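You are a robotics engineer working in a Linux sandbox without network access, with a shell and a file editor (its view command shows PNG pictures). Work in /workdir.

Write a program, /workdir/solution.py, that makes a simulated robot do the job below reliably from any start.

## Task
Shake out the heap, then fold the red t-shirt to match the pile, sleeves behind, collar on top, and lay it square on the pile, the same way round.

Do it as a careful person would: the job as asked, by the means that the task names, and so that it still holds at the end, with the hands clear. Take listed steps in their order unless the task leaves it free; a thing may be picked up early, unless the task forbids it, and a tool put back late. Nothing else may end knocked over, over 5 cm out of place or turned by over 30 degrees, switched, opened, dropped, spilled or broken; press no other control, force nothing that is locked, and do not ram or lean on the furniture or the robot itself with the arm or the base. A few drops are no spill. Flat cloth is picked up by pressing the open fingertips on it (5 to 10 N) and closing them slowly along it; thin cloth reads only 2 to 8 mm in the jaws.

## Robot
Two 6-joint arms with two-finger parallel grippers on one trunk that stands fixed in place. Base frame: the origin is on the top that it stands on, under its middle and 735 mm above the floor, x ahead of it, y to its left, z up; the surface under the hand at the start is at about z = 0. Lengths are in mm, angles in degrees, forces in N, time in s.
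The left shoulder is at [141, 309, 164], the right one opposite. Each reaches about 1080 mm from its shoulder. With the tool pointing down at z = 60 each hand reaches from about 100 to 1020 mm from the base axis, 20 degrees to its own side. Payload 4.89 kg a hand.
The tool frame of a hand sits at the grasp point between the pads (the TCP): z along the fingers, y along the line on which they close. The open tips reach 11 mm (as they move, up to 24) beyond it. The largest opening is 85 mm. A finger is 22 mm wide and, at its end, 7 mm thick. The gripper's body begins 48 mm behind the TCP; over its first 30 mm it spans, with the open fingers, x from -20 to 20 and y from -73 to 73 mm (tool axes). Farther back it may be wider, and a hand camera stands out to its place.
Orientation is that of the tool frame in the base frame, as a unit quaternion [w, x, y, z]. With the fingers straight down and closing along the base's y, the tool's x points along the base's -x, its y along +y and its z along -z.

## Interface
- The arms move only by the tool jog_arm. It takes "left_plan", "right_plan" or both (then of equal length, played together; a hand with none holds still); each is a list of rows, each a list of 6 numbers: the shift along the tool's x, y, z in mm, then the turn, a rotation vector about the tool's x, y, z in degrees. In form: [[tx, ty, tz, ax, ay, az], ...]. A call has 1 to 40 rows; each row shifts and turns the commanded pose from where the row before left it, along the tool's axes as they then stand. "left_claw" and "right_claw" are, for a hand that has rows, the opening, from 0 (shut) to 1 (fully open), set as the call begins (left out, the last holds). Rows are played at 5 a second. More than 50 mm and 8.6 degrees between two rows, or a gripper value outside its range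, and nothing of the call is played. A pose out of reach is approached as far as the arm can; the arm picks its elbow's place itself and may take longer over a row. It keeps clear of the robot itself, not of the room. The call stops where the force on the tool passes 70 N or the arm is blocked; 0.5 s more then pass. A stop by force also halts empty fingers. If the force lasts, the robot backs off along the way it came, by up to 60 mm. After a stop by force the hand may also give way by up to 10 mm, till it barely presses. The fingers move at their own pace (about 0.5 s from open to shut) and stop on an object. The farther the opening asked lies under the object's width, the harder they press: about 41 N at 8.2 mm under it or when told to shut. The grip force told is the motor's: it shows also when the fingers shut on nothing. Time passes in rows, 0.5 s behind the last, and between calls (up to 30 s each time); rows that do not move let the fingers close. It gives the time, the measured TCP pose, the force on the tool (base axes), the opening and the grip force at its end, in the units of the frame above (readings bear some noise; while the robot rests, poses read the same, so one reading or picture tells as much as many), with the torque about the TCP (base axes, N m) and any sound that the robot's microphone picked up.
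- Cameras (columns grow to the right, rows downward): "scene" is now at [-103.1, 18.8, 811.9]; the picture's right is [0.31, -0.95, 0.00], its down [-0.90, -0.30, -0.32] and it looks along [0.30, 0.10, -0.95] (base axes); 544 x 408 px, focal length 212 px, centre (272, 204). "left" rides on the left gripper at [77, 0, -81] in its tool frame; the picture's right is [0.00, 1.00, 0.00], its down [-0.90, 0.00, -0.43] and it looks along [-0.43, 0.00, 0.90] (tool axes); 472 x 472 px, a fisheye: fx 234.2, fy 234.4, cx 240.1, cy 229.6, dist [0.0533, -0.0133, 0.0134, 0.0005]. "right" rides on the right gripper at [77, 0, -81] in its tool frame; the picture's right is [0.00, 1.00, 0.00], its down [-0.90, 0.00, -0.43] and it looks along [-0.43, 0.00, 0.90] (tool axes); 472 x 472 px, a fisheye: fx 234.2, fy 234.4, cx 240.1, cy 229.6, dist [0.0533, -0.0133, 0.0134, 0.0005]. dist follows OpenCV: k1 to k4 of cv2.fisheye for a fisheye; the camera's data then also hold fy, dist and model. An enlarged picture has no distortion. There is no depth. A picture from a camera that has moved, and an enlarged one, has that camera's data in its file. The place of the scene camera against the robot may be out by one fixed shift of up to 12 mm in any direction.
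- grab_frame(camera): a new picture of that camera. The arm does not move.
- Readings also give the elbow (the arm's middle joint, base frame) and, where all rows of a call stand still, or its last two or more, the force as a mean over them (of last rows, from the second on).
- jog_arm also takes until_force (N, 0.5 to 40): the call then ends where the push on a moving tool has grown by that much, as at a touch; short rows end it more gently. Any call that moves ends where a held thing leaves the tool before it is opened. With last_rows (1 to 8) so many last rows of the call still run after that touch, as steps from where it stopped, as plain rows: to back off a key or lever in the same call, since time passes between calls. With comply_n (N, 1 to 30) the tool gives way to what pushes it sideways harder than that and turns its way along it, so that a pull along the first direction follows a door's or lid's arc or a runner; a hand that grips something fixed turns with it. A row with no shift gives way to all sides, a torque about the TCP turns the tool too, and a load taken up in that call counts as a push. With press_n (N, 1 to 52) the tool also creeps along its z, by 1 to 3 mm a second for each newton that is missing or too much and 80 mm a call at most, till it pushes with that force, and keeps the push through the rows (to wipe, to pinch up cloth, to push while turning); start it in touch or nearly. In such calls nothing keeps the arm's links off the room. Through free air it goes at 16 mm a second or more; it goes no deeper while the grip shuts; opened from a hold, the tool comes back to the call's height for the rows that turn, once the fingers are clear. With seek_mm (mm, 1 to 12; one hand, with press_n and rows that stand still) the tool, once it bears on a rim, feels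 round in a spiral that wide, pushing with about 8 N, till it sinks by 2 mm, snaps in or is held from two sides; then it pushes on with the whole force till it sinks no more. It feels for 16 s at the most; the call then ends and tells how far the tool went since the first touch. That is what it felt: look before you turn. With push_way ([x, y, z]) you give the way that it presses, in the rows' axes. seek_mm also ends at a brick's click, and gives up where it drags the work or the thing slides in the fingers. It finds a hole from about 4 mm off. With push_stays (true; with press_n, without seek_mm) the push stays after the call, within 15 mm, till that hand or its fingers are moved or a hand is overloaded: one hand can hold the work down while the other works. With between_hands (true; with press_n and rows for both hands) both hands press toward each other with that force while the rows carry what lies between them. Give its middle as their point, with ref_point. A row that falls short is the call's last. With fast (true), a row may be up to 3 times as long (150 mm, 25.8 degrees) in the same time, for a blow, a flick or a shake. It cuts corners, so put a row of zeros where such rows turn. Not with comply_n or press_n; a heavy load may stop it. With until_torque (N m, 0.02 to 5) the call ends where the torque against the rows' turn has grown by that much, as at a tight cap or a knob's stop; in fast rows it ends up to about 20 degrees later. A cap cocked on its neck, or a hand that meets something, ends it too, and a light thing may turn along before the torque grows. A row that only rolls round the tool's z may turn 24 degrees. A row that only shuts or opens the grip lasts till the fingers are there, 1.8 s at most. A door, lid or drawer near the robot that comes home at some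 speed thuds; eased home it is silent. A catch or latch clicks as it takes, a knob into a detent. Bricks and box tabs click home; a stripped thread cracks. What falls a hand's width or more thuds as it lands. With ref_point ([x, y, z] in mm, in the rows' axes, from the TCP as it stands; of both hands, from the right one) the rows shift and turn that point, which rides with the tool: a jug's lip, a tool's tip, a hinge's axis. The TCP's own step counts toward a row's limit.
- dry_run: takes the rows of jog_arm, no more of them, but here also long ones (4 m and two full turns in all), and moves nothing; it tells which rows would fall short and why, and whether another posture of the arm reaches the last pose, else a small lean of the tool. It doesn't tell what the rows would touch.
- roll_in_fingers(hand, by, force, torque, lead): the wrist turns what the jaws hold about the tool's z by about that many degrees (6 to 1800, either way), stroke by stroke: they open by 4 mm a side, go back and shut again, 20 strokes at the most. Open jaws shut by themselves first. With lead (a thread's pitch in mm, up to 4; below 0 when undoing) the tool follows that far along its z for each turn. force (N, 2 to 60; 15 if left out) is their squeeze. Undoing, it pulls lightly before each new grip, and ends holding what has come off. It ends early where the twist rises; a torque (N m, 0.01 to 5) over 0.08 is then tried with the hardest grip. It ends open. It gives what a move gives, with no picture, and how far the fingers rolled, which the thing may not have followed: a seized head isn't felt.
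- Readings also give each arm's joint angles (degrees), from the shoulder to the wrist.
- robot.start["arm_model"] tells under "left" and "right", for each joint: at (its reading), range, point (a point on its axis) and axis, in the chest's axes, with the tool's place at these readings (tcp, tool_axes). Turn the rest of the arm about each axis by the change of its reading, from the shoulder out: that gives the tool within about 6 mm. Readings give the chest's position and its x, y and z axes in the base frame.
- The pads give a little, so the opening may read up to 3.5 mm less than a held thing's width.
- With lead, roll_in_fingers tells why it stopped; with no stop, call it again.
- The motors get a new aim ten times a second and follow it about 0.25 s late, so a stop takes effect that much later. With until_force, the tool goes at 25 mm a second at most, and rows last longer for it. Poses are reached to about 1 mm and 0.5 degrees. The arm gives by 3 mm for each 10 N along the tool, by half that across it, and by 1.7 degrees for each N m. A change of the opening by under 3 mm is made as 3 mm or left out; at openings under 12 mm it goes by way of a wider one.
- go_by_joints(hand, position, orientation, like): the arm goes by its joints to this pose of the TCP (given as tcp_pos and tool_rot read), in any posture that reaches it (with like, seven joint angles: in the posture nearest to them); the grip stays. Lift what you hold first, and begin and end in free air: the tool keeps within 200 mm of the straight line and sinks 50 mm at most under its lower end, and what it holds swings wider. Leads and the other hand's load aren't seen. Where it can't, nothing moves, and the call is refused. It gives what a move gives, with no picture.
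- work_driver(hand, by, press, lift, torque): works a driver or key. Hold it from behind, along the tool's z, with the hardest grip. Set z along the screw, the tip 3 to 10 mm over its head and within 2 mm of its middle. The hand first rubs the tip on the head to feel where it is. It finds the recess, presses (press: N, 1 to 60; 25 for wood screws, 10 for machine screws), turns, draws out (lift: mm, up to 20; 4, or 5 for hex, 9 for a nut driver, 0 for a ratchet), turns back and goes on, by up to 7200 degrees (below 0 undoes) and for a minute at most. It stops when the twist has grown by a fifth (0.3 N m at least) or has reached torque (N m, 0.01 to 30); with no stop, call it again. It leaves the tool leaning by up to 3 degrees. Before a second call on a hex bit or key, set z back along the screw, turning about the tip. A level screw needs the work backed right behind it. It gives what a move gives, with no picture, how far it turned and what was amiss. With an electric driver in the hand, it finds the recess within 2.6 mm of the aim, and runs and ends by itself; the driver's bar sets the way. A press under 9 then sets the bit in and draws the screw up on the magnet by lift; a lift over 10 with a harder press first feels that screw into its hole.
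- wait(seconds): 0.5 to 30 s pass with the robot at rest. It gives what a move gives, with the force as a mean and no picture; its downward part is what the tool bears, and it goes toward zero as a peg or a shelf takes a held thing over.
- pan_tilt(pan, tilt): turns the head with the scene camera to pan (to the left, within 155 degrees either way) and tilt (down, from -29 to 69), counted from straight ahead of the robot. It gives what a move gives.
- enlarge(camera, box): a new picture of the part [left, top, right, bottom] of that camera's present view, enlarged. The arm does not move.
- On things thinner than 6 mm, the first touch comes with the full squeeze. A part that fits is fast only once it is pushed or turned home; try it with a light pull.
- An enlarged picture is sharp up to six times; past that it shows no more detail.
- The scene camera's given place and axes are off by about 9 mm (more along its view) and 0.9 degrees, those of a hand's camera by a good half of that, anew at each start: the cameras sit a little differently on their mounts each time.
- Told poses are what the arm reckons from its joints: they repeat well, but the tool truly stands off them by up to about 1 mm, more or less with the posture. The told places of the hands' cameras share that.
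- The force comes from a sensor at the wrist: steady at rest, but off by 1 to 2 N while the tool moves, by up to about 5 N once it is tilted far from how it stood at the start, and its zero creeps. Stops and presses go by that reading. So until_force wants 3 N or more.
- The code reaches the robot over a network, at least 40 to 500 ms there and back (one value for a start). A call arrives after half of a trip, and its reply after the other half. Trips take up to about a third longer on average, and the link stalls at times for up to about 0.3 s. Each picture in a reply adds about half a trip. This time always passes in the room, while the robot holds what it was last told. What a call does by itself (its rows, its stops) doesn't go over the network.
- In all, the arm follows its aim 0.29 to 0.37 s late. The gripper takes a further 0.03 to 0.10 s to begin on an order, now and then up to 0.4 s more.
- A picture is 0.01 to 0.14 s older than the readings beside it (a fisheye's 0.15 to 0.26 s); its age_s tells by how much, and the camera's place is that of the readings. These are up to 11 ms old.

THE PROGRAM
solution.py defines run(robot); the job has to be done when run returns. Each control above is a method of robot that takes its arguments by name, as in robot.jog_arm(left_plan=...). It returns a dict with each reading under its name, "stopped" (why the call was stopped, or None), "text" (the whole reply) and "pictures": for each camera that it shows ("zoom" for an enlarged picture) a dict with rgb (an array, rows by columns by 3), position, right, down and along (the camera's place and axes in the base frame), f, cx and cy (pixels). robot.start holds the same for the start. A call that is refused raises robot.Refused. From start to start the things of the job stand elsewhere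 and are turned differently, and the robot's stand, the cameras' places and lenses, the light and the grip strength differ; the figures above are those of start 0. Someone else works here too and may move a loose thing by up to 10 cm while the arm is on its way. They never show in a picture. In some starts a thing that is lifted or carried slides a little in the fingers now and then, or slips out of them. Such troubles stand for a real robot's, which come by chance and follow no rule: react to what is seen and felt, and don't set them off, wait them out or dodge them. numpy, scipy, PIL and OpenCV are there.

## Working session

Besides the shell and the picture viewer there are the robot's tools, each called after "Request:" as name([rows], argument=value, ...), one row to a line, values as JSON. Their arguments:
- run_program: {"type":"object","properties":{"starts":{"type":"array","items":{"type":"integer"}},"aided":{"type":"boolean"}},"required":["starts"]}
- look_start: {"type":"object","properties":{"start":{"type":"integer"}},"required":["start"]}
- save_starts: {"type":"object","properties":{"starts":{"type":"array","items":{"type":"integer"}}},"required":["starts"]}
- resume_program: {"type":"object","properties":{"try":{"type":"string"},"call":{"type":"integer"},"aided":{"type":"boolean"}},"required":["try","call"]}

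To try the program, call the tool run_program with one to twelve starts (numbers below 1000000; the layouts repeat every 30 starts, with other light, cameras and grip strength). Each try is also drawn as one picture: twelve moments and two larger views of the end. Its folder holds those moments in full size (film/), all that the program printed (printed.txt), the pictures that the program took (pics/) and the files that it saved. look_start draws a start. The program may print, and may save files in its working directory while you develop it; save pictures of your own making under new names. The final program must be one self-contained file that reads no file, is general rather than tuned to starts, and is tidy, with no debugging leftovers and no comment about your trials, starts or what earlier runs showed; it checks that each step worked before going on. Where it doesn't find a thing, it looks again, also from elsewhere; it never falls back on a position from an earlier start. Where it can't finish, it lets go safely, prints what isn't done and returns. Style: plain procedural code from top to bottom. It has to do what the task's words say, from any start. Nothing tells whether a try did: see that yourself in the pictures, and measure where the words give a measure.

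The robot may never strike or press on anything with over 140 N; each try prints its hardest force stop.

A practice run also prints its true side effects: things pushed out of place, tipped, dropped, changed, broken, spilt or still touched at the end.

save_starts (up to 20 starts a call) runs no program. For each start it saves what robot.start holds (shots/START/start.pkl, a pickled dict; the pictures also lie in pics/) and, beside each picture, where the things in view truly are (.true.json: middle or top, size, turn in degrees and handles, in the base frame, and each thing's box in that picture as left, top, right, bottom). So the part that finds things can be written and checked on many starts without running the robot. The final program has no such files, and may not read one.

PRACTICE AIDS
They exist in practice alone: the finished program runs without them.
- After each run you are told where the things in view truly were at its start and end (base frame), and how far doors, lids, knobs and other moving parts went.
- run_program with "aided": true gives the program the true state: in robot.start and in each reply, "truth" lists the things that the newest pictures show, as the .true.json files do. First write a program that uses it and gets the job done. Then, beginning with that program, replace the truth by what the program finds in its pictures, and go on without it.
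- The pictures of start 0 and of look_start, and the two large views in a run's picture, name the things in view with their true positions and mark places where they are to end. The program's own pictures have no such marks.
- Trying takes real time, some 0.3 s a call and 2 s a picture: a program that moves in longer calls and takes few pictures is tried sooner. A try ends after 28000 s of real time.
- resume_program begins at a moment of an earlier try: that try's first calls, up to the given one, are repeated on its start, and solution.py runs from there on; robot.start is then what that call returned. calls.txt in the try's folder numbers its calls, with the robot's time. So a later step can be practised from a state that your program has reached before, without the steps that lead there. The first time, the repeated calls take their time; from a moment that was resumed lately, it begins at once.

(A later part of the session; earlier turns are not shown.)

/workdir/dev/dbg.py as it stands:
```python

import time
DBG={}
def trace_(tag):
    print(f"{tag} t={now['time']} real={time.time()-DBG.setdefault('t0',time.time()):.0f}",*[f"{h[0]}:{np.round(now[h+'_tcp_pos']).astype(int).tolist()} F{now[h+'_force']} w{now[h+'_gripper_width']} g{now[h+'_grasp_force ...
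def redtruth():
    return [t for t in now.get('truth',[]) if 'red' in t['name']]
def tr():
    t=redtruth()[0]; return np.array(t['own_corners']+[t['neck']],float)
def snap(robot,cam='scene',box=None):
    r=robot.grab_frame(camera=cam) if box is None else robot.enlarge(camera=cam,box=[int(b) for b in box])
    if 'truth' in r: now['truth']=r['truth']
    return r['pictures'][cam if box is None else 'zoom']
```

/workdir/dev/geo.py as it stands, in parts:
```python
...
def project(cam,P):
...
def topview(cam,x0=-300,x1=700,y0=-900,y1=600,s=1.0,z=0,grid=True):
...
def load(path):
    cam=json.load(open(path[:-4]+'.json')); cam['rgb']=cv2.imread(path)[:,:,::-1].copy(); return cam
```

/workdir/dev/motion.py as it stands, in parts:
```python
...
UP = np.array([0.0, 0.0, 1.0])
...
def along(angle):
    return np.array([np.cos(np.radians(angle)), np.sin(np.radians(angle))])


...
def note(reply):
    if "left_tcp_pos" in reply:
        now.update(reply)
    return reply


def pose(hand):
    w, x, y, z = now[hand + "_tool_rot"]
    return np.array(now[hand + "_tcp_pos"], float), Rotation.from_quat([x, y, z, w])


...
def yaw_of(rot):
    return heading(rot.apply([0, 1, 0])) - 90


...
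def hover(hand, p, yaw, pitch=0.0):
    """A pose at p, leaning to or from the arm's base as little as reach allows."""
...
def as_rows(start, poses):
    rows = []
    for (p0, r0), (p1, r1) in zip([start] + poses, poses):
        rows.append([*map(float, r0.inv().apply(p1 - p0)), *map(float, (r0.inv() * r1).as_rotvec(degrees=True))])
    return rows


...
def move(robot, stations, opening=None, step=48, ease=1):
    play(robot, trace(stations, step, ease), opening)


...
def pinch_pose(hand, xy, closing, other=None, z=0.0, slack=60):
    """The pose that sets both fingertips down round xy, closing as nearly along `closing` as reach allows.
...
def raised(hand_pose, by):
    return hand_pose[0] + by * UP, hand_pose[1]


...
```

View /tmp/t.png

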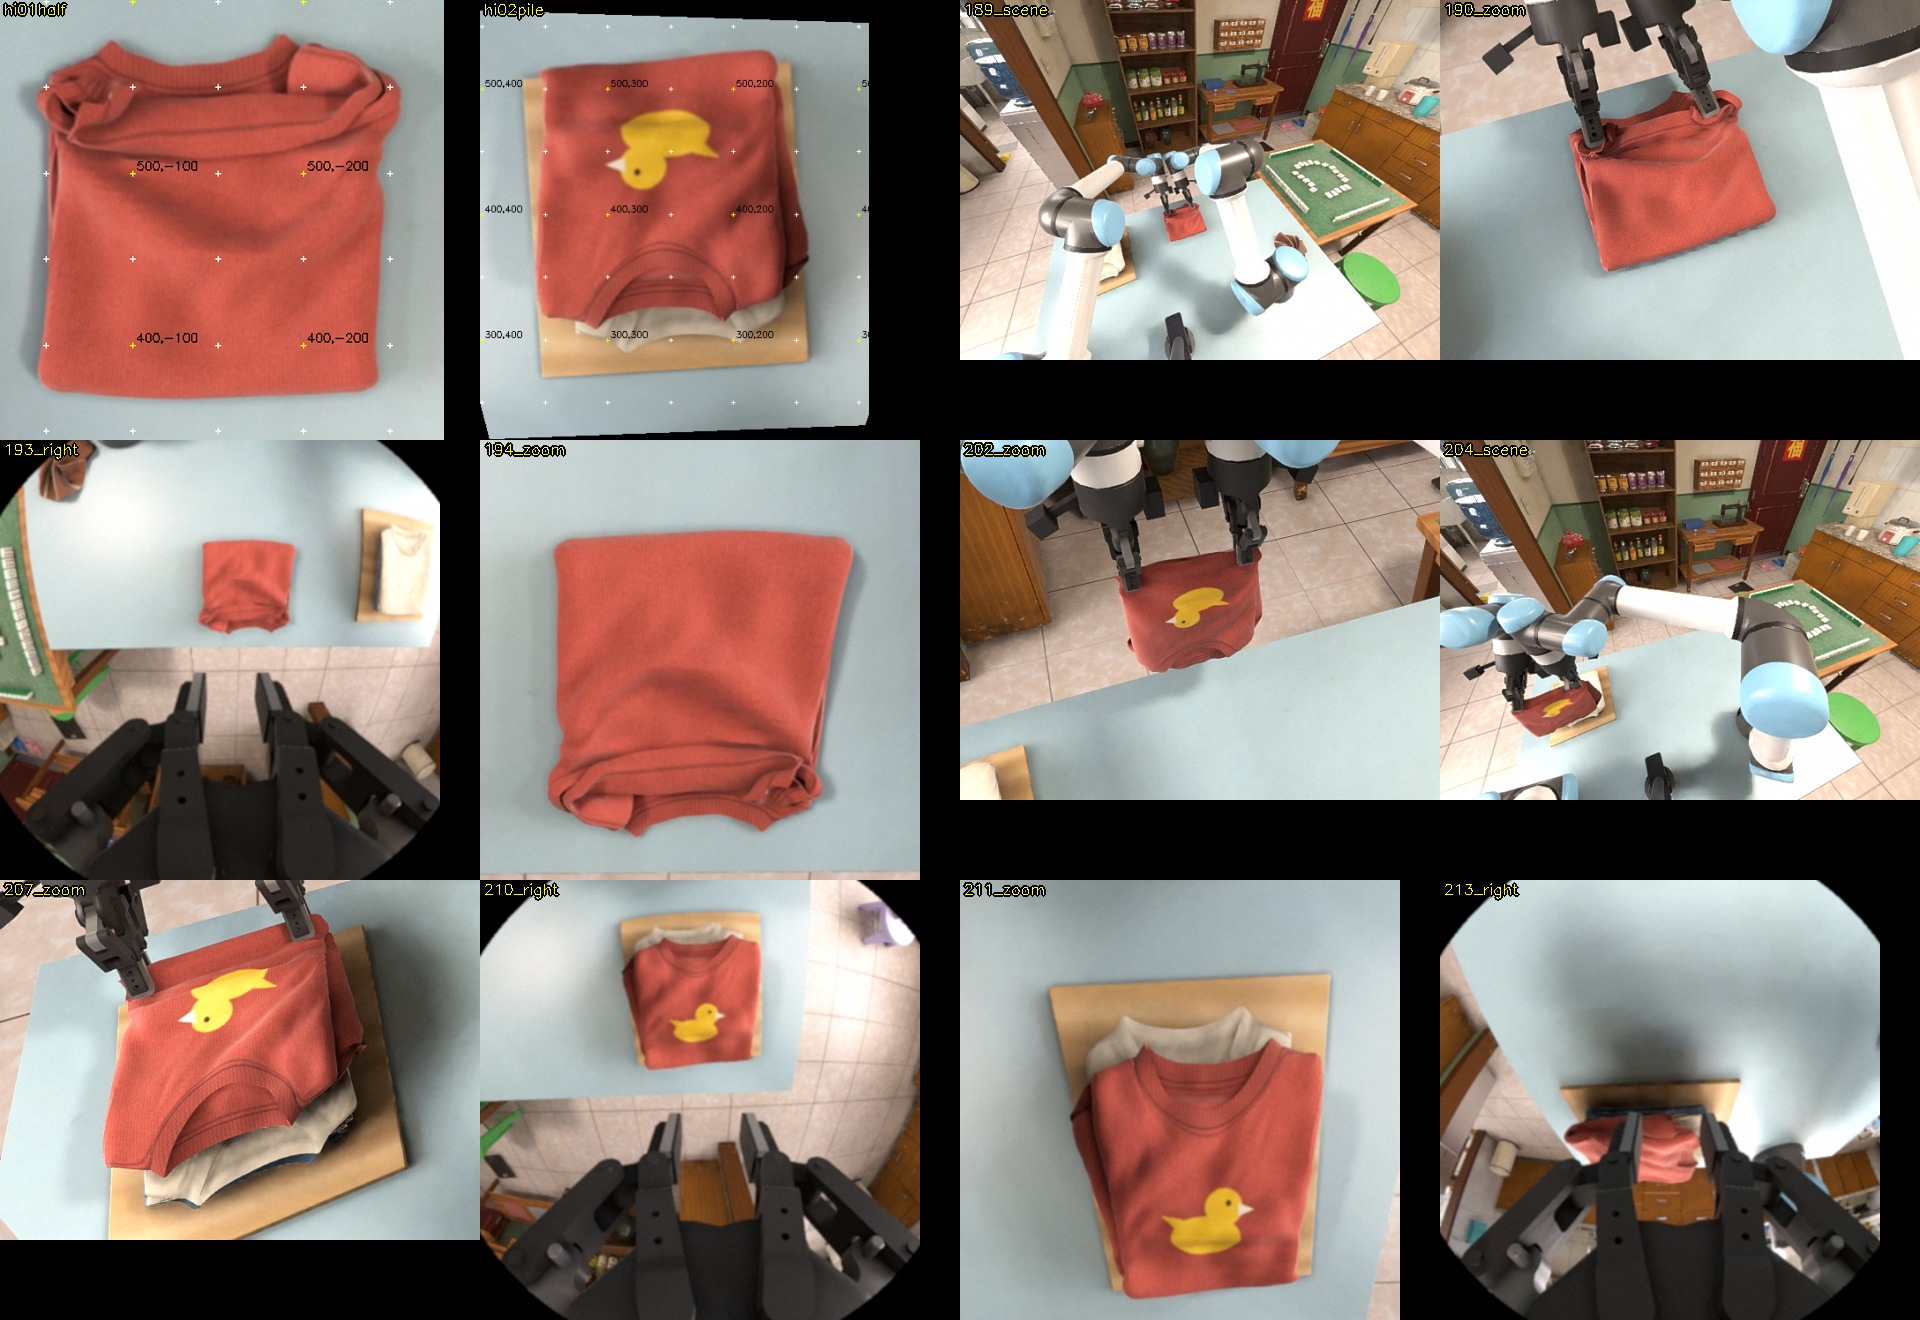

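```bash
cd /workdir; ls runs/007_start*/ runs/009_start3 runs/010_start3 runs/011_start0; cat runs/007_start3/solution.py | tail -75; cat runs/007_start3/printed.txt | cut -c1-330
```

```text
runs/007_start0/:
calls.txt
film
film.png
pics
printed.txt
solution.py
top01heap.png
top02strip.png
top03strip.png
top04flat.png

runs/007_start1/:
calls.txt
film
film.png
pics
printed.txt
solution.py
top01heap.png
top02strip.png
top03strip.png
top04flat.png

runs/007_start2/:
calls.txt
film
film.png
pics
printed.txt
solution.py
top01heap.png
top02strip.png
top03strip.png
top04flat.png

runs/007_start3/:
calls.txt
film
film.png
pics
printed.txt
solution.py
top01heap.png
top02strip.png
top03strip.png
top04flat.png

runs/009_start3:
calls.txt
film
film.png
pics
printed.txt
solution.py
top01a.png
top02flat.png

runs/010_start3:
calls.txt
film
film.png
pics
printed.txt
solution.py
top01sh.png
top02hem.png

runs/011_start0:
calls.txt
film
film.png
pics
printed.txt
solution.py
def red(im):
    r,g,b=cv2.split(cv2.GaussianBlur(im.astype(np.float32),(0,0),0.8))
    return (r>1.4*g+3)&(np.abs(g-b)<0.3*(r-b))
def biggest(m):
    n,l,st,_=cv2.connectedComponentsWithStats(m.astype(np.uint8))
    return l==1+np.argmax(st[1:,4])
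def look(robot,tag=''):
    if 'cam' not in S: S['cam']=snap(robot)
    uv=project(S['cam'],[[x,y,0] for x in (0,660) for y in (-720,260)])
    cam=snap(robot,'scene',np.r_[uv.min(0),uv.max(0)].clip(0,[544,408,544,408]))
    top=topview(cam); m=biggest(red(top)&(GX<640)&(GY>-740))
    S['n']=S.get('n',0)+1
    o=top[:,:,::-1].copy()
    for t in S['r'].get('truth',[]):
        if 'red' in t['name']:
            for p,nm in zip(t['own_corners']+[t['neck']],['h','h','s','s','n']):
                c=(int((Y1-p[1])/PX),int((X1-p[0])/PX)); cv2.circle(o,c,3,(0,255,255),1); cv2.putText(o,nm,c,0,0.5,(0,255,255),1)
    cv2.imwrite(f'top{S["n"]:02d}{tag}.png',o)
    print('look',tag,'area',m.sum()*PX*PX/100); truth()
    return np.c_[GX[m],GY[m]]
def azim(h,p):
    d=np.asarray(p)[:2]-BASE[h]; return np.degrees(np.arctan2(d[1],d[0]))
def nearyaw(y,ref): return ref+(y-ref+90)%180-90
def tipof(P,d,inset=22):
    s=P@d; q=P[s>s.max()-4].mean(0)
    N=P[np.linalg.norm(P-q,axis=1)<55]; u=q-N.mean(0); u/=np.linalg.norm(u)
    return q-u*inset,u
def pinch(robot,z=20.5,w=50,others={},**g):
    goals={}
    for h,(p,u) in g.items():
        R=down(nearyaw(np.degrees(np.arctan2(u[1],u[0])),azim(h,p)))
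        goals[h]=[(np.r_[p,150],R),(np.r_[p,45],R)]
    move(robot,claws={h:w/85 for h in g},**goals)
    move(robot,step=14,**{h:(np.r_[v[-1][0][:2],z],v[-1][1]) for h,v in goals.items()}); show('touch')
    grip(robot,n=1,**{h:0 for h in g}); show('shut')
def shake(robot,hands,d=(50,0,40),n=3):
    d=np.array(d,float); paths={}
    for h in hands:
        p,R=pose(h); paths[h]=[(p+d*k,R) for k in [-1,-1]+[1,1,-1,-1]*n+[0]]
    play(robot,paths,fast=True)
def run(robot):
    keep(robot.start); show('start')
    keep(robot.pan_tilt(pan=-10,tilt=62))
    LP=((520,480,400),down(-10))
    move(robot,left=LP,right=((480,-100,420),down(20)))
    P=look(robot,'heap')
    p,u=tipof(P,np.array([0.85,-0.5]))
    move(robot,right=(np.r_[p+[40,-20],220],down(45)))
    pinch(robot,right=(p,u))
    for k in range(2):
        p0,R0=pose('right')
        move(robot,right=[(p0+[30,-20,200],R0),((440,-120,700),down(20,55))]); show('up'); 
        shake(robot,['right']); show('shaken'); truth()
        snap(robot); snap(robot,'left')
        move(robot,right=[((420,-30,620),down(20,55)),((420,-280,300),down(0,20)),((420,-610,40),down(-20))]); show('laid')
        if k==0:
            grip(robot,n=1,right=0.6)
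            move(robot,right=((480,-300,420),down(0)))
        P=look(robot,'strip')
        p,u=tipof(P,np.array([0,1.]))
        if k==0: pinch(robot,right=(p,u))
    move(robot,left=((520,150,300),down(-40)))
    pinch(robot,left=(p,u))
    pl,Rl=pose('left'); pr,Rr=pose('right'); d=np.linalg.norm(pl-pr); print('dist',d)
    move(robot,left=((400,-250+d/2,480),down(-20)),right=((400,-250-d/2,480),down(-20))); show('up')
    snap(robot)
    for k in range(3):
        pl,Rl=pose('left'); move(robot,left=(pl+[0,15,0],Rl)); show('stretch')
    move(robot,left=(pl,Rl))
    shake(robot,['left','right'],(50,0,20),2); snap(robot); truth()
    pl,Rl=pose('left'); pr,Rr=pose('right')
    move(robot,left=[((300,pl[1],400),Rl),((590,pl[1],45),Rl)],right=[((300,pr[1],400),Rr),((590,pr[1],45),Rr)])
    grip(robot,n=1,left=.6,right=.6)
    move(robot,left=((520,150,400),down(-30)),right=((480,-300,420),down(0)))
    look(robot,'flat'); snap(robot,'right'); show('end')
start t=0.0 real=-0 l:[434.4, 455.0, 304.2] F[0.0, 0.0, 0.0] w85.1 g0.1 r:[470.3, 62.7, 288.8] F[0.0, 0.0, 0.0] w85.1 g0.1
look heap area 294.16
   truth {'centre': [123.0, 129.0, 32.0], 'corners': [[22.0, 180.0, 4.0], [171.0, 12.0, 8.0], [221.0, 85.0, 2.0], [52.0, 229.0, 4.0]], 'top_z': 111.0, 'own_corners': [[44.0, 125.0, 1.0], [116.0, 134.0, 1.0], [172.0, 31.0, 1.0], [68.0, 206.0, 1.0]], 'lies_open': 0.21, 'neck': [207.0, 107.0, 5.0]}
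touch t=11.5 real=30 l:[519.4, 479.8, 399.7] F[0.3, -0.2, -0.2] w85.1 g0.1 r:[196.2, 80.3, 24.7] F[-0.3, 1.1, 11.4] w51.1 g2.5
shut t=14.2 real=60 l:[519.3, 479.8, 399.7] F[0.2, -0.1, -0.4] w85.1 g0.0 r:[196.5, 81.9, 27.9] F[0.2, 2.6, 17.1] w4.0 g21.8
   short right 13 [ 445.3 -110.2  693.2] [ 440. -120.  700.]
up t=19.7 real=141 l:[519.4, 479.8, 399.6] F[0.2, 0.0, -0.3] w85.1 g0.0 r:[445.3, -110.2, 693.2] F[2.7, -2.0, -1.2] w3.6 g21.5
shaken t=23.5 real=208 l:[519.9, 480.0, 400.0] F[-0.3, 0.1, -0.4] w85.1 g0.1 r:[445.2, -110.1, 693.4] F[1.8, -1.4, -0.8] w3.6 g21.9
   truth {'centre': [511.0, -85.0, 543.0], 'corners': [[418.0, -82.0, 649.0], [458.0, -154.0, 584.0], [640.0, -92.0, 345.0], [532.0, -10.0, 480.0]], 'top_z': 713.0, 'own_corners': [[634.0, -86.0, 338.0], [472.0, -34.0, 486.0], [463.0, -92.0, 629.0], [512.0, -98.0, 383.0]], 'lies_open': 0.13, 'neck': [461.0, -125.0, 630.0]}
laid t=28.6 real=268 l:[519.7, 479.9, 399.9] F[0.2, -0.3, -0.4] w85.1 g0.0 r:[420.4, -609.9, 40.0] F[-0.9, 1.2, 1.4] w3.6 g21.8
look strip area 442.48
   truth {'centre': [452.0, -475.0, 16.0], 'corners': [[387.0, -611.0, 22.0], [484.0, -605.0, 30.0], [509.0, -289.0, 2.0], [406.0, -307.0, 21.0]], 'top_z': 57.0, 'own_corners': [[509.0, -289.0, 2.0], [452.0, -418.0, 34.0], [406.0, -515.0, 20.0], [407.0, -324.0, 12.0]], 'lies_open': 0.31, 'neck': [395.0, -571.0, 2.0]}
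touch t=37.6 real=311 l:[519.6, 480.1, 399.8] F[0.1, 0.0, 0.0] w85.1 g0.2 r:[487.4, -302.3, 22.6] F[-1.3, -0.8, 6.1] w49.6 g0.6
shut t=40.0 real=327 l:[519.6, 480.1, 399.8] F[0.2, -0.2, -0.1] w85.1 g0.1 r:[488.6, -302.1, 26.0] F[0.7, -1.0, 12.1] w3.6 g22.1
   short right 7 [ 445.5 -121.1  696.1] [ 440. -120.  700.]
up t=44.0 real=350 l:[519.6, 480.1, 399.8] F[0.2, 0.0, 0.0] w85.1 g0.0 r:[445.5, -121.1, 696.1] F[2.2, -2.1, -0.7] w3.6 g22.3
shaken t=47.7 real=373 l:[519.5, 480.5, 400.0] F[0.0, 0.3, -0.1] w85.1 g0.0 r:[445.6, -121.6, 696.0] F[2.9, -2.5, -0.9] w3.6 g21.6
   truth {'centre': [426.0, -116.0, 406.0], 'corners': [[309.0, -136.0, 226.0], [477.0, -184.0, 374.0], [534.0, -107.0, 344.0], [398.0, -49.0, 228.0]], 'top_z': 700.0, 'own_corners': [[476.0, -111.0, 700.0], [523.0, -125.0, 387.0], [367.0, -111.0, 182.0], [455.0, -61.0, 356.0]], 'lies_open': 0.13, 'neck': [426.0, -87.0, 255.0]}
laid t=52.8 real=409 l:[519.5, 480.0, 399.8] F[0.2, 0.0, -0.3] w85.1 g0.0 r:[420.4, -612.1, 40.7] F[-0.6, 0.7, 0.1] w3.6 g22.1
look strip area 385.2
   truth {'centre': [406.0, -359.0, 17.0], 'corners': [[331.0, -198.0, 11.0], [390.0, -606.0, 21.0], [441.0, -620.0, 16.0], [422.0, -157.0, 7.0]], 'top_z': 54.0, 'own_corners': [[441.0, -620.0, 16.0], [424.0, -372.0, 2.0], [413.0, -167.0, 1.0], [433.0, -334.0, 54.0]], 'lies_open': 0.33, 'neck': [444.0, -221.0, 15.0]}
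touch t=59.3 real=473 l:[409.7, -172.3, 21.1] F[0.2, 0.0, 0.5] w50.4 g0.0 r:[420.8, -611.8, 41.0] F[-0.9, 0.8, 0.1] w3.6 g21.7
shut t=61.0 real=497 l:[410.1, -172.5, 23.4] F[-2.0, 1.1, 7.7] w4.0 g21.9 r:[420.8, -611.8, 41.0] F[-0.9, 0.7, 0.1] w3.6 g21.5
dist 439.7826053858883
up t=64.0 real=528 l:[401.9, -31.3, 477.4] F[0.0, -0.9, -0.8] w4.0 g22.4 r:[402.5, -469.2, 479.4] F[-0.6, 0.0, -0.4] w3.6 g21.4
stretch t=65.0 real=538 l:[402.6, -16.6, 477.2] F[0.1, -1.1, -0.7] w4.0 g21.8 r:[402.7, -469.5, 479.4] F[-0.7, 0.2, -0.5] w3.6 g22.2
stretch t=65.8 real=546 l:[401.8, -0.9, 477.6] F[-0.1, -1.1, 0.0] w4.0 g22.1 r:[402.7, -469.5, 479.4] F[-0.3, 0.4, -0.6] w3.6 g22.2
stretch t=66.7 real=554 l:[401.7, 13.3, 477.2] F[-0.3, -1.6, -0.3] w4.0 g21.4 r:[402.7, -469.3, 479.3] F[-0.2, 1.2, -0.6] w3.6 g22.0
   truth {'centre': [426.0, -219.0, 398.0], 'corners': [[388.0, 5.0, 470.0], [373.0, -460.0, 460.0], [423.0, -477.0, 455.0], [432.0, -9.0, 462.0]], 'top_z': 478.0, 'own_corners': [[423.0, -477.0, 455.0], [415.0, -260.0, 264.0], [398.0, 0.0, 456.0], [533.0, -288.0, 249.0]], 'lies_open': 0.29, 'neck': [462.0, -73.0, 379.0]}
look flat area 578.84
   truth {'centre': [554.0, -216.0, 10.0], 'corners': [[581.0, -493.0, 13.0], [591.0, -493.0, 13.0], [615.0, 11.0, 5.0], [594.0, 11.0, 2.0]], 'top_z': 38.0, 'own_corners': [[586.0, -497.0, 6.0], [420.0, -248.0, 26.0], [594.0, 4.0, 7.0], [472.0, -281.0, 1.0]], 'lies_open': 0.39, 'neck': [551.0, -67.0, 2.0]}
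end t=77.7 real=629 l:[518.3, 149.5, 399.7] F[0.5, 0.0, -0.2] w51.7 g0.1 r:[480.7, -301.4, 421.0] F[-0.7, 0.1, -0.3] w51.1 g0.0
```

```bash
cd /workdir; python3 - <<'EOF'
import sys; sys.path.insert(0,'dev')
import geo,glob,cv2,numpy as np
ims=[]
for f in [sorted(glob.glob(f'runs/007_start{k}/pics/*right.png'))[-1] for k in range(4)]+[sorted(glob.glob('runs/009_start3/pics/*right.png'))[-1]]+sorted(glob.glob('runs/010_start3/pics/*right.png'))[-2:]:
    c=geo.load(f); im=geo.topview(c,150,650,-560,100,1.1,4,False); cv2.putText(im,f[5:],(3,14),0,0.5,(0,0,0),1); ims.append(im)
while len(ims)%3: ims.append(0*ims[0])
cv2.imwrite('/tmp/t.png',np.vstack([np.hstack(ims[i:i+3]) for i in range(0,len(ims),3)]))
EOF
for k in 0 1 2; do grep -A1 "look flat" runs/007_start$k/printed.txt | cut -c1-400; done
```

```text
look flat area 317.76
   truth {'centre': [586.0, -223.0, 21.0], 'corners': [[578.0, -51.0, 9.0], [564.0, -395.0, 16.0], [598.0, -398.0, 7.0], [610.0, -61.0, 21.0]], 'top_z': 57.0, 'own_corners': [[540.0, -336.0, 6.0], [573.0, -272.0, 2.0], [592.0, -402.0, 11.0], [599.0, -81.0, 19.0]], 'lies_open': 0.21, 'neck': [594.0, -240.0, 4.0]}
look flat area 558.0
   truth {'centre': [575.0, -187.0, 14.0], 'corners': [[572.0, -451.0, 24.0], [609.0, -447.0, 5.0], [622.0, -10.0, 9.0], [587.0, 20.0, 3.0]], 'top_z': 52.0, 'own_corners': [[609.0, -447.0, 5.0], [533.0, -262.0, 2.0], [563.0, -60.0, 13.0], [424.0, -201.0, 1.0]], 'lies_open': 0.38, 'neck': [609.0, -54.0, 9.0]}
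look flat area 582.44
   truth {'centre': [558.0, -249.0, 16.0], 'corners': [[580.0, -3.0, 30.0], [477.0, -385.0, 19.0], [621.0, -458.0, 7.0], [608.0, -18.0, 25.0]], 'top_z': 48.0, 'own_corners': [[408.0, -241.0, 2.0], [571.0, -417.0, 4.0], [623.0, -446.0, 5.0], [581.0, -23.0, 8.0]], 'lies_open': 0.4, 'neck': [600.0, -231.0, 2.0]}
```

View /tmp/t.png

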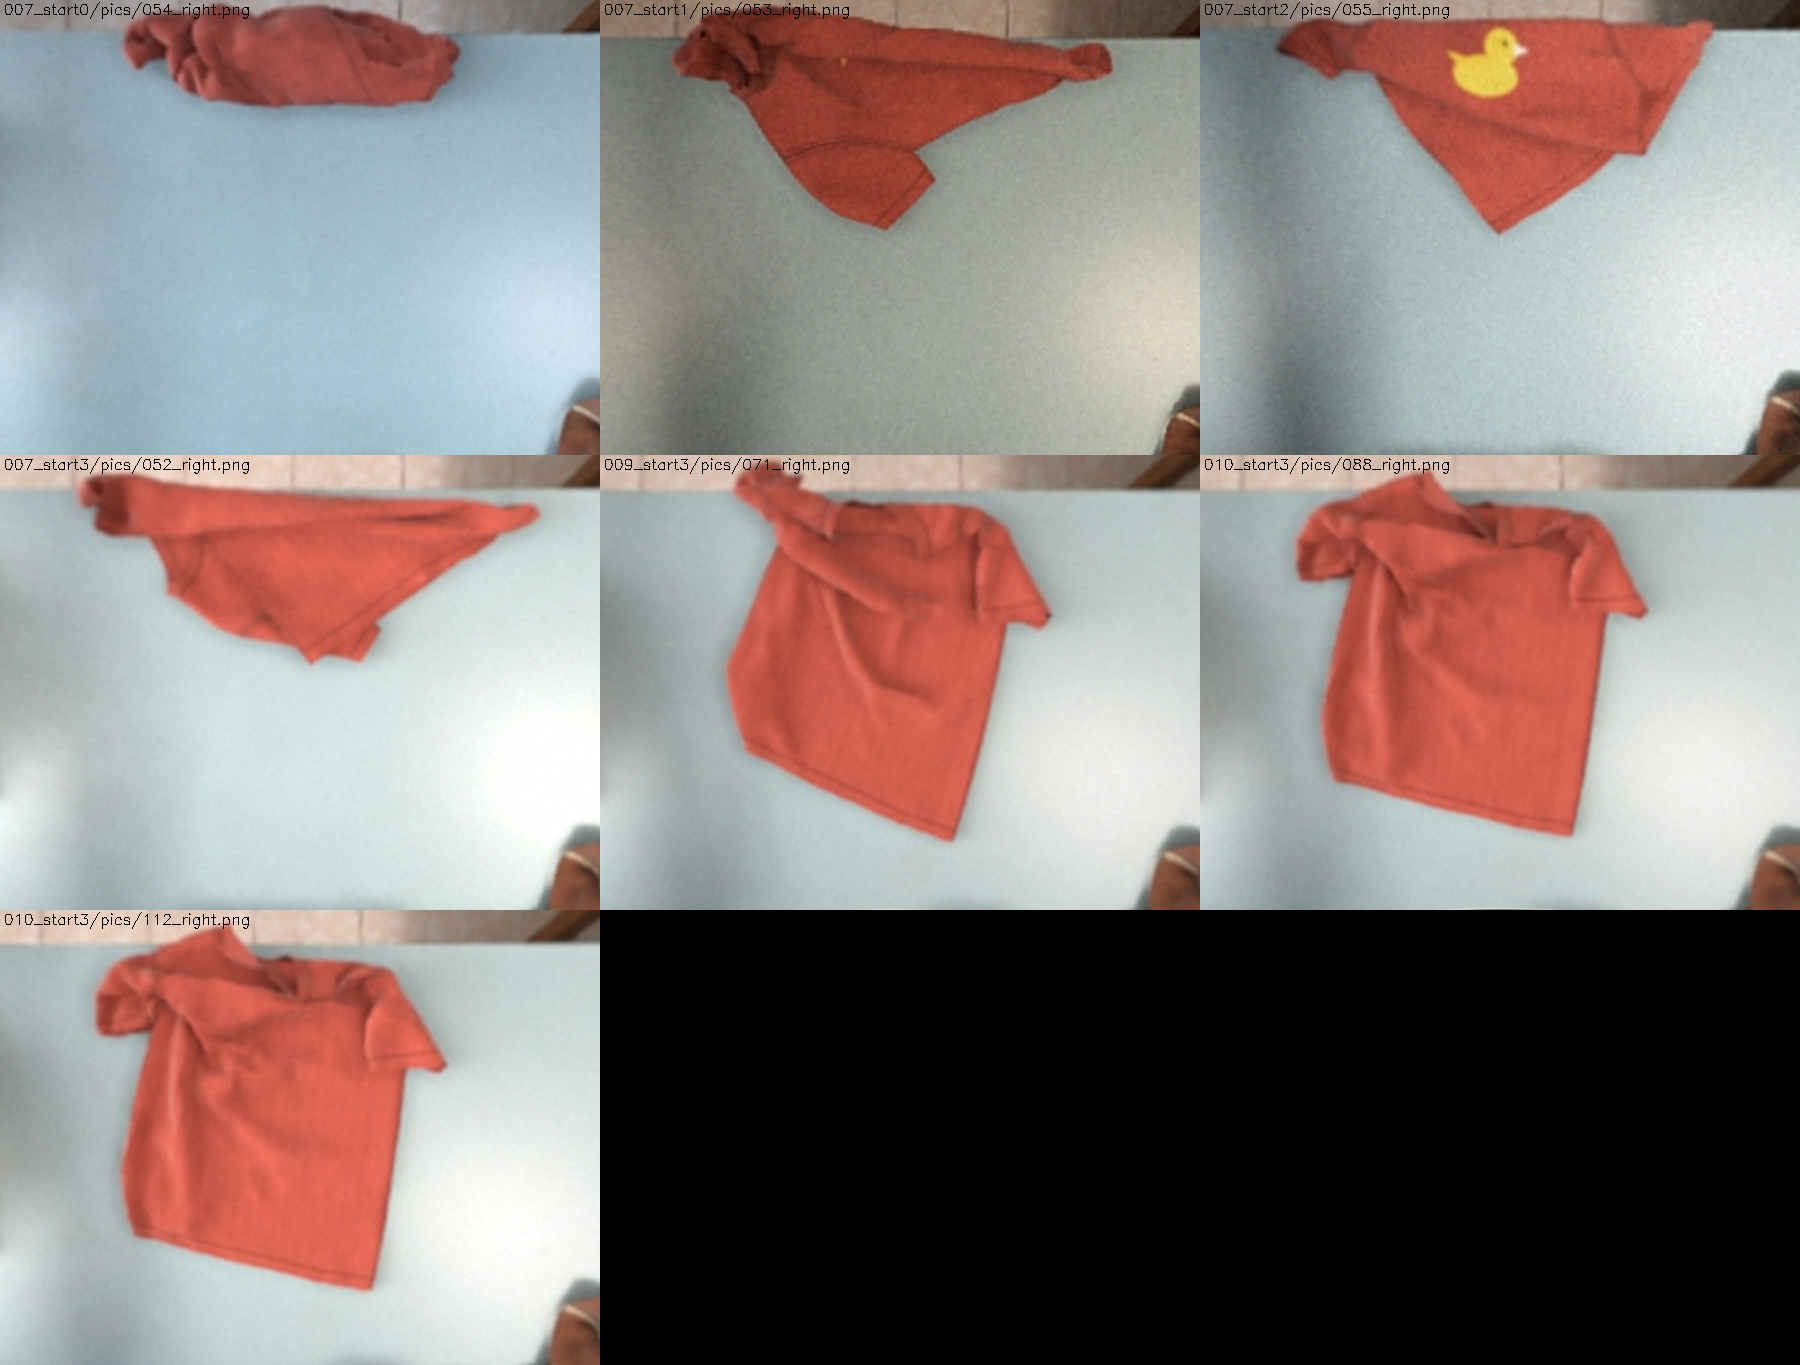

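```bash
cd /workdir; python3 - <<'EOF'
import pickle
s=pickle.load(open('shots/0/start.pkl','rb'))
print(s.keys())
for h in ('left','right'):
    m=s['arm_model'][h]
    print(m if not isinstance(m,dict) else {k:v for k,v in m.items()})
EOF
cat dev/kin.py; cat runs/002_start1/printed.txt | head -40; python3 - <<'EOF'
import pickle,json
import numpy as np
for k in range(30):
    s=pickle.load(open(f'/workdir/shots/{k}/start.pkl','rb'))
    t={x['name']:x for x in json.load(open(f'/workdir/shots/{k}/pics/000_scene.true.json'))['things']}
    print(k,np.round(s['left_tcp_pos']),np.round(s['right_tcp_pos']),t['red t-shirt']['centre'],t['folded cream t-shirt']['centre'],t['folded cream t-shirt']['yaw'],t['linen board']['centre'],t['linen board']['yaw'])
EOF
```

```text
dict_keys(['stopped', 'text', 'time', 'left_tcp_pos', 'left_tool_rot', 'left_force', 'left_moment', 'left_gripper_width', 'left_grasp_force', 'left_joint angles', 'left_elbow', 'right_tcp_pos', 'right_tool_rot', 'right_force', 'right_moment', 'right_gripper_width', 'right_grasp_force', 'right_joint angles', 'right_elbow', 'chest position', 'chest axes', 'head pan, tilt', 'pictures', 'arm_model'])
{'at': [-36.17, -0.46, 0.0, 102.95, 102.52, 89.99, -36.22], 'range': [[-170.0, 170.0], [-95.0, 112.0], [0.0, 0.0], [2.0, 164.0], [-66.0, 273.0], [-170.0, 170.0], [-175.0, 175.0]], 'point': [[60.0, 420.0, 0.0], [141.5, 308.6, 0.0], [141.5, 308.6, 0.0], [61.4, 412.3, 425.0], [370.3, 638.2, 340.2], [445.3, 535.7, 340.2], [526.1, 594.7, 240.2]], 'axis': [[0.0, 0.0, -1.0], [-0.5902, 0.8072, 0.0], [0.0, 0.0, 0.0], [-0.5902, 0.8072, 0.0], [0.5902, -0.8072, 0.0], [0.8072, 0.5902, 0.0005], [-0.0005, -0.0001, 1.0]], 'slides': [False, False, False, False, False, False, False], 'tcp': [526.1, 594.8, 98.2], 'tool_axes': [[-1.0, 0.0008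, -0.0005], [0.0008, 1.0, 0.0001], [0.0005, 0.0001, -1.0]]}
{'at': [32.73, 13.26, 0.0, 89.93, 103.24, 90.02, 32.77], 'range': [[-170.0, 170.0], [-95.0, 112.0], [0.0, 0.0], [2.0, 164.0], [-66.0, 273.0], [-170.0, 170.0], [-175.0, 175.0]], 'point': [[60.0, -420.0, 0.0], [-14.6, -303.9, 0.0], [-14.6, -303.9, 0.0], [138.2, -361.4, 413.7], [459.3, -155.0, 324.2], [390.6, -48.2, 324.2], [474.8, 5.9, 224.3]], 'axis': [[0.0, 0.0, 1.0], [-0.5407, 0.8412, 0.0], [0.0, 0.0, 0.0], [-0.5407, 0.8412, 0.0], [0.5407, -0.8412, 0.0], [-0.8412, -0.5407, -0.0007], [0.0008, 0.0002, -1.0]], 'slides': [False, False, False, False, False, False, False], 'tcp': [474.9, 5.9, 82.2], 'tool_axes': [[-1.0, 0.0007, -0.0008], [0.0007, 1.0, 0.0002], [0.0008, 0.0002, -1.0]]}
import numpy as np, pickle
from scipy.spatial.transform import Rotation as Rot
from scipy.optimize import least_squares
M=pickle.load(open('/workdir/shots/0/start.pkl','rb'))['arm_model']
def fk(h,q):
    m=M[h]; pts=np.array(m['point']+[m['tcp']],float); ax=np.array(m['axis'],float); T=np.array(m['tool_axes']).T
    for i in range(7):
        if i==2: continue
        R=Rot.from_rotvec(ax[i]/np.linalg.norm(ax[i])*np.radians(q[i]-m['at'][i])).as_matrix()
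        pts[i+1:]=(pts[i+1:]-pts[i])@R.T+pts[i]; ax[i+1:]=ax[i+1:]@R.T; T=R@T
    return pts+[0,0,164],T,ax
def ik(h,p,R,q0=None):
    q0=np.array(M[h]['at'] if q0 is None else q0,float); R=R.as_matrix()
    def f(q):
        pts,T,_=fk(h,q); return np.r_[pts[-1]-p,200*Rot.from_matrix(T@R.T).as_rotvec(),q[2]]
    s=least_squares(f,q0); return s.x,np.linalg.norm(s.fun)
def down(yaw=0,pitch=0,roll=0):
    return Rot.from_euler('z',yaw,degrees=True)*Rot.from_euler('x',roll,degrees=True)*Rot.from_euler('y',180-pitch,degrees=True)
if __name__=='__main__':
    np.set_printoptions(precision=0,suppress=True)
    for p in [(348.9,354.7,296.7),(342.2,347.0,287.5),(339.3,341.8,288.2),(422.8,457.6,312),(408,450.7,275),(334.7,508.4,289.9),(140,120,50),(140,120,200),(250,150,20),(300,0,20),(400,250,60),(300,250,60),(300,250,200),(300,350,60),(400,100,500)]:
        q,e=ik('left',np.array(p),down(-25)); pts,_,_=fk('left',q); print(p,q,round(e),'shoulder',pts[1],'elbow',pts[3])
    for p in [(140,120,50),(140,120,200),(250,-300,20),(200,-200,20),(300,-500,20),(400,280,60),(520,380,60)]:
        q,e=ik('right',np.array(p),down(25)); pts,_,_=fk('right',q); print(p,q,round(e),'shoulder',pts[1],'elbow',pts[3],pts[4],pts[5])
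0 [526. 595. 262.] [475.   6. 246.] [117.0, 111.0, 32.0] [419.0, 274.0, 41.0] 81.0 [421.0, 278.0, 5.0] 79.0
1 [423. 458. 312.] [475.   6. 251.] [123.0, 129.0, 32.0] [348.0, 295.0, 41.0] 97.0 [349.0, 300.0, 5.0] 96.0
2 [452. 640. 284.] [471.  57. 251.] [117.0, 111.0, 32.0] [408.0, 309.0, 41.0] 95.0 [409.0, 314.0, 5.0] 94.0
3 [434. 455. 304.] [470.  63. 289.] [123.0, 129.0, 32.0] [396.0, 247.0, 41.0] 95.0 [397.0, 252.0, 5.0] 94.0
4 [398. 575. 239.] [473.  36. 239.] [123.0, 129.0, 32.0] [384.0, 213.0, 41.0] 81.0 [386.0, 217.0, 5.0] 79.0
5 [432. 518. 304.] [474.  23. 246.] [123.0, 129.0, 32.0] [423.0, 260.0, 41.0] 96.0 [423.0, 265.0, 5.0] 94.0
6 [408. 451. 275.] [474.   2. 283.] [123.0, 129.0, 32.0] [353.0, 308.0, 41.0] 100.0 [354.0, 313.0, 5.0] 99.0
7 [475. 615. 312.] [474.  26. 247.] [117.0, 111.0, 32.0] [419.0, 290.0, 41.0] 111.0 [418.0, 295.0, 5.0] 110.0
8 [496. 534. 252.] [387.  38. 318.] [117.0, 111.0, 32.0] [439.0, 182.0, 41.0] 99.0 [439.0, 187.0, 5.0] 97.0
9 [542. 563. 263.] [383.  65. 338.] [123.0, 129.0, 32.0] [460.0, 284.0, 41.0] 90.0 [462.0, 289.0, 5.0] 89.0
10 [501. 615. 334.] [471.  57. 265.] [117.0, 111.0, 32.0] [373.0, 273.0, 41.0] 95.0 [373.0, 279.0, 5.0] 94.0
11 [416. 496. 301.] [384.  58. 321.] [117.0, 111.0, 32.0] [402.0, 284.0, 41.0] 96.0 [403.0, 289.0, 5.0] 95.0
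12 [361. 558. 253.] [467.  82. 335.] [117.0, 111.0, 32.0] [367.0, 298.0, 41.0] 106.0 [367.0, 303.0, 5.0] 105.0
13 [439. 476. 289.] [387.  26. 329.] [123.0, 129.0, 32.0] [394.0, 254.0, 41.0] 92.0 [395.0, 259.0, 5.0] 91.0
14 [407. 596. 274.] [466.  90. 316.] [117.0, 111.0, 32.0] [407.0, 306.0, 41.0] 87.0 [409.0, 311.0, 5.0] 86.0
15 [391. 516. 341.] [468.  80. 334.] [117.0, 111.0, 32.0] [401.0, 282.0, 41.0] 100.0 [402.0, 287.0, 5.0] 99.0
16 [390. 496. 296.] [386.  47. 300.] [123.0, 129.0, 32.0] [396.0, 249.0, 41.0] 107.0 [396.0, 254.0, 5.0] 105.0
17 [418. 514. 318.] [473.  32. 298.] [117.0, 111.0, 32.0] [366.0, 290.0, 41.0] 75.0 [369.0, 295.0, 5.0] 74.0
18 [397. 559. 280.] [384.  60. 304.] [123.0, 129.0, 32.0] [445.0, 220.0, 41.0] 84.0 [447.0, 225.0, 5.0] 82.0
19 [335. 508. 290.] [470.  67. 261.] [117.0, 111.0, 32.0] [419.0, 190.0, 41.0] 112.0 [419.0, 195.0, 5.0] 111.0
20 [483. 506. 294.] [474.  30. 275.] [123.0, 129.0, 32.0] [374.0, 281.0, 41.0] 78.0 [376.0, 286.0, 5.0] 77.0
21 [450. 465. 266.] [472.  48. 250.] [123.0, 129.0, 32.0] [408.0, 267.0, 41.0] 120.0 [406.0, 272.0, 5.0] 118.0
22 [452. 636. 263.] [472.  50. 245.] [123.0, 129.0, 32.0] [360.0, 288.0, 41.0] 79.0 [362.0, 292.0, 5.0] 78.0
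23 [421. 475. 281.] [386.  39. 335.] [117.0, 111.0, 32.0] [401.0, 221.0, 41.0] 79.0 [403.0, 226.0, 5.0] 78.0
24 [376. 566. 282.] [470.  61. 272.] [117.0, 111.0, 32.0] [405.0, 206.0, 41.0] 84.0 [407.0, 211.0, 5.0] 83.0
25 [398. 510. 335.] [385.  57. 305.] [117.0, 111.0, 32.0] [441.0, 277.0, 41.0] 95.0 [442.0, 282.0, 5.0] 93.0
26 [413. 473. 326.] [466.  90. 305.] [117.0, 111.0, 32.0] [389.0, 238.0, 41.0] 94.0 [390.0, 243.0, 5.0] 93.0
27 [372. 506. 331.] [387.  22. 328.] [117.0, 111.0, 32.0] [398.0, 321.0, 41.0] 91.0 [399.0, 326.0, 5.0] 89.0
28 [420. 493. 322.] [472.  46. 293.] [123.0, 129.0, 32.0] [377.0, 200.0, 41.0] 96.0 [378.0, 205.0, 5.0] 95.0
29 [501. 576. 280.] [470.  62. 261.] [123.0, 129.0, 32.0] [388.0, 274.0, 41.0] 93.0 [389.0, 279.0, 5.0] 92.0cat: runs/002_start1/printed.txt: No such file or directory
```

```bash
cd /workdir; cat > dev/e9.py <<'EOF'

def run(robot):
    note(robot.start)
    move(robot,{'left':[hover('left',(520,300,380),-20)],'right':[hover('right',(480,-250,400),20)]})
    for mode in ('perp','par'):
      for psi in (-30,0,20,150,165,180,200):
        line=[]
        for y in (-350,-250,-180,-120,-60,0):
            c=np.array([390.,y]); pl=c+140*along(psi); pr=c-140*along(psi); n=along(psi+(90 if mode=='perp' else 0))
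            try:
                ps={'left':pinch_pose('left',pl,n,pr,0,15),'right':pinch_pose('right',pr,n,pl,0,15)}
                st={h:[hover(h,p[0]+200*UP,yaw_of(p[1])),raised(p,90),p] for h,p in ps.items()}
                plans={h+'_plan':as_rows(pose(h),s) for h,s in st.items()}
                t=robot.dry_run(**plans)['text']
                ok='fall short' not in t
                line.append('ok' if ok else 'NO')
                if not ok and y in(-180,-60): print('      ',psi,y,t[:420].replace('\n',' '))
            except (Trouble,robot.Refused) as e: line.append('--')
        print(mode,psi,line)
EOF
cat dev/motion.py dev/dbg.py dev/e9.py > solution.py
```

```text
(no output)
```

Request:
run_program(starts=[3], aided=true)

```text
start 3: the program ran to its end; ended at 9 s after 85 calls; force stops 0; side effects: none; picture: runs/016_start3/film.png
truly, at the start (base frame, mm): red t-shirt middle [123.0, 129.0, 32.0], its own corners (two of the hem, then the upper outer ends) [[44.0, 125.0, 1.0], [116.0, 134.0, 1.0], [172.0, 31.0, 1.0], [68.0, 206.0, 1.0]], the middle of its top edge [207.0, 107.0, 5.0], 21% lying open; folded cream t-shirt middle [396.0, 247.0, 41.0], turned 95.0 degrees; folded blue t-shirt middle [394.0, 253.0, 20.0], turned 92.0 degrees; linen board middle [397.0, 252.0, 5.0], turned 94.0 degrees
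truly, at the end (base frame, mm): red t-shirt middle [123.0, 129.0, 32.0], its own corners (two of the hem, then the upper outer ends) [[44.0, 125.0, 1.0], [116.0, 134.0, 1.0], [172.0, 31.0, 1.0], [68.0, 206.0, 1.0]], the middle of its top edge [207.0, 107.0, 5.0], 21% lying open; folded cream t-shirt middle [396.0, 247.0, 41.0], turned 95.0 degrees; folded blue t-shirt middle [394.0, 253.0, 20.0], turned 92.0 degrees; linen board middle [397.0, 252.0, 5.0], turned 94.0 degrees
perp -30 ['NO', 'ok', 'ok', 'ok', 'ok', 'ok']
perp 0 ['ok', 'ok', 'ok', 'ok', 'ok', 'ok']
perp 20 ['ok', 'ok', 'ok', 'ok', 'ok', 'ok']
perp 150 ['ok', 'ok', 'ok', 'ok', 'ok', 'ok']
perp 165 ['NO', 'ok', 'ok', 'ok', 'ok', 'ok']
perp 180 ['ok', 'ok', 'ok', 'ok', 'ok', 'ok']
perp 200 ['NO', 'NO', 'ok', 'ok', 'ok', 'ok']
par -30 ['ok', 'ok', 'ok', 'ok', 'ok', 'ok']
par 0 ['ok', 'ok', 'ok', 'ok', 'ok', 'ok']
par 20 ['NO', 'ok', 'ok', 'ok', 'ok', 'ok']
par 150 ['ok', 'ok', 'ok', 'ok', 'ok', 'ok']
par 165 ['ok', 'ok', 'ok', 'ok', 'ok', 'ok']
par 180 ['ok', 'ok', 'ok', 'ok', 'ok', 'ok']
par 200 ['NO', 'NO', 'ok', 'ok', 'ok', 'ok']
```

```bash
cd /workdir; cat runs/016_start3/printed.txt
```

```text
perp -30 ['NO', 'ok', 'ok', 'ok', 'ok', 'ok']
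perp 0 ['ok', 'ok', 'ok', 'ok', 'ok', 'ok']
perp 20 ['ok', 'ok', 'ok', 'ok', 'ok', 'ok']
perp 150 ['ok', 'ok', 'ok', 'ok', 'ok', 'ok']
perp 165 ['NO', 'ok', 'ok', 'ok', 'ok', 'ok']
perp 180 ['ok', 'ok', 'ok', 'ok', 'ok', 'ok']
perp 200 ['NO', 'NO', 'ok', 'ok', 'ok', 'ok']
par -30 ['ok', 'ok', 'ok', 'ok', 'ok', 'ok']
par 0 ['ok', 'ok', 'ok', 'ok', 'ok', 'ok']
par 20 ['NO', 'ok', 'ok', 'ok', 'ok', 'ok']
par 150 ['ok', 'ok', 'ok', 'ok', 'ok', 'ok']
par 165 ['ok', 'ok', 'ok', 'ok', 'ok', 'ok']
par 180 ['ok', 'ok', 'ok', 'ok', 'ok', 'ok']
par 200 ['NO', 'NO', 'ok', 'ok', 'ok', 'ok']
```

```bash
cd /workdir; python3 - <<'EOF'
import sys; sys.path.insert(0,'dev')
import geo,glob,cv2,numpy as np,json,pickle
ims=[]
for k in range(30):
    s=pickle.load(open(f'shots/{k}/start.pkl','rb')); c=s['pictures']['right']
    t={x['name']:x for x in json.load(open(f'shots/{k}/pics/000_scene.true.json'))['things']}
    x,y,_=t['folded cream t-shirt']['centre']
    im=geo.topview(c,x-200,x+200,y-200,y+200,1.3,48,False); ims.append(im)
    def col(p):
        u=geo.project(c,p).astype(int); return np.median(c['rgb'][u[1]-3:u[1]+4,u[0]-3:u[0]+4].reshape(-1,3),0)
    a=np.radians(t['linen board']['yaw']); b=np.array(t['linen board']['centre'],float)
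    tb=col((400,-100,0)); cr=col((x+30,y-20,52)); bd=col(b+[-116*np.cos(a),-116*np.sin(a),5])
    f=lambda v:np.round([np.log(v[0]/v[1]),np.log(v[1]/v[2])],2)
    print(k,tb,cr,bd,f(tb),f(cr/tb),f(bd/tb))
cv2.imwrite('/tmp/t.png',np.vstack([np.hstack([i[:307,:307] for i in ims[i:i+6]]) for i in range(0,30,6)]))
EOF
```

```text
0 [176. 204. 218.] [224. 217. 202.] [83. 67. 47.] [-0.15 -0.07] [0.18 0.14] [0.36 0.42]
1 [171. 174. 163.] [195. 168. 138.] [109.  77.  45.] [-0.02  0.07] [0.17 0.13] [0.36 0.47]
2 [199. 209. 208.] [192. 176. 154.] [111.  83.  54.] [-0.05  0.  ] [0.14 0.13] [0.34 0.43]
3 [213. 223. 222.] [232. 210. 184.] [97. 71. 46.] [-0.05  0.  ] [0.15 0.13] [0.36 0.43]
4 [250. 255. 254.] [202. 184. 159.] [123.  93.  62.] [-0.02  0.  ] [0.11 0.14] [0.3 0.4]
5 [194. 215. 221.] [193. 184. 168.] [72. 54. 35.] [-0.1  -0.03] [0.15 0.12] [0.39 0.46]
6 [191. 207. 205.] [199. 186. 162.] [129.  99.  65.] [-0.08  0.01] [0.15 0.13] [0.35 0.41]
7 [162. 178. 174.] [200. 185. 158.] [69. 51. 32.] [-0.09  0.02] [0.17 0.14] [0.4  0.44]
8 [222. 224. 215.] [209. 181. 154.] [224. 166. 107.] [-0.01  0.04] [0.15 0.12] [0.31 0.4 ]
9 [163. 175. 169.] [140. 131. 115.] [137. 103.  66.] [-0.07  0.03] [0.14 0.1 ] [0.36 0.41]
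10 [191. 204. 206.] [184. 170. 154.] [73. 54. 35.] [-0.07 -0.01] [0.14 0.11] [0.37 0.44]
11 [202. 213. 210.] [136. 121. 104.] [123.  88.  57.] [-0.05  0.01] [0.17 0.14] [0.39 0.42]
12 [181. 182. 172.] [193. 172. 148.] [74. 52. 32.] [-0.01  0.06] [0.12 0.09] [0.36 0.43]
13 [178. 189. 179.] [129. 120. 106.] [108.  80.  51.] [-0.06  0.05] [0.13 0.07] [0.36 0.4 ]
14 [211. 227. 215.] [172. 162. 137.] [94. 72. 45.] [-0.07  0.05] [0.13 0.11] [0.34 0.42]
15 [168. 184. 191.] [155. 146. 132.] [79. 61. 42.] [-0.09 -0.04] [0.15 0.14] [0.35 0.41]
16 [193. 212. 218.] [211. 204. 192.] [122.  93.  65.] [-0.09 -0.03] [0.13 0.09] [0.37 0.39]
17 [221. 224. 212.] [226. 201. 169.] [135.  96.  60.] [-0.01  0.06] [0.13 0.12] [0.35 0.41]
18 [210. 219. 212.] [161. 143. 121.] [189. 141.  90.] [-0.04  0.03] [0.16 0.13] [0.33 0.42]
19 [192. 212. 206.] [105. 101.  87.] [145. 118.  79.] [-0.1   0.03] [0.14 0.12] [0.31 0.37]
20 [174. 192. 191.] [197. 184. 159.] [97. 76. 51.] [-0.1   0.01] [0.17 0.14] [0.34 0.39]
21 [228. 243. 249.] [214. 200. 181.] [87. 66. 43.] [-0.06 -0.02] [0.13 0.12] [0.34 0.45]
22 [196. 213. 217.] [223. 212. 192.] [111.  86.  59.] [-0.08 -0.02] [0.13 0.12] [0.34 0.4 ]
23 [169. 187. 187.] [144. 133. 116.] [116.  89.  60.] [-0.1  0. ] [0.18 0.14] [0.37 0.39]
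24 [188. 199. 205.] [134. 127. 119.] [110.  84.  61.] [-0.06 -0.03] [0.11 0.09] [0.33 0.35]
25 [167. 188. 188.] [165. 158. 140.] [106.  83.  55.] [-0.12  0.  ] [0.16 0.12] [0.36 0.41]
26 [210. 220. 224.] [134. 124. 113.] [99. 76. 54.] [-0.05 -0.02] [0.12 0.11] [0.31 0.36]
27 [144. 164. 167.] [183. 173. 151.] [59. 45. 27.] [-0.13 -0.02] [0.19 0.15] [0.4  0.53]
28 [185. 200. 203.] [133. 123. 109.] [100.  77.  55.] [-0.08 -0.01] [0.16 0.14] [0.34 0.35]
29 [172. 180. 174.] [185. 169. 145.] [66. 46. 27.] [-0.05  0.03] [0.14 0.12] [0.41 0.5 ]
```

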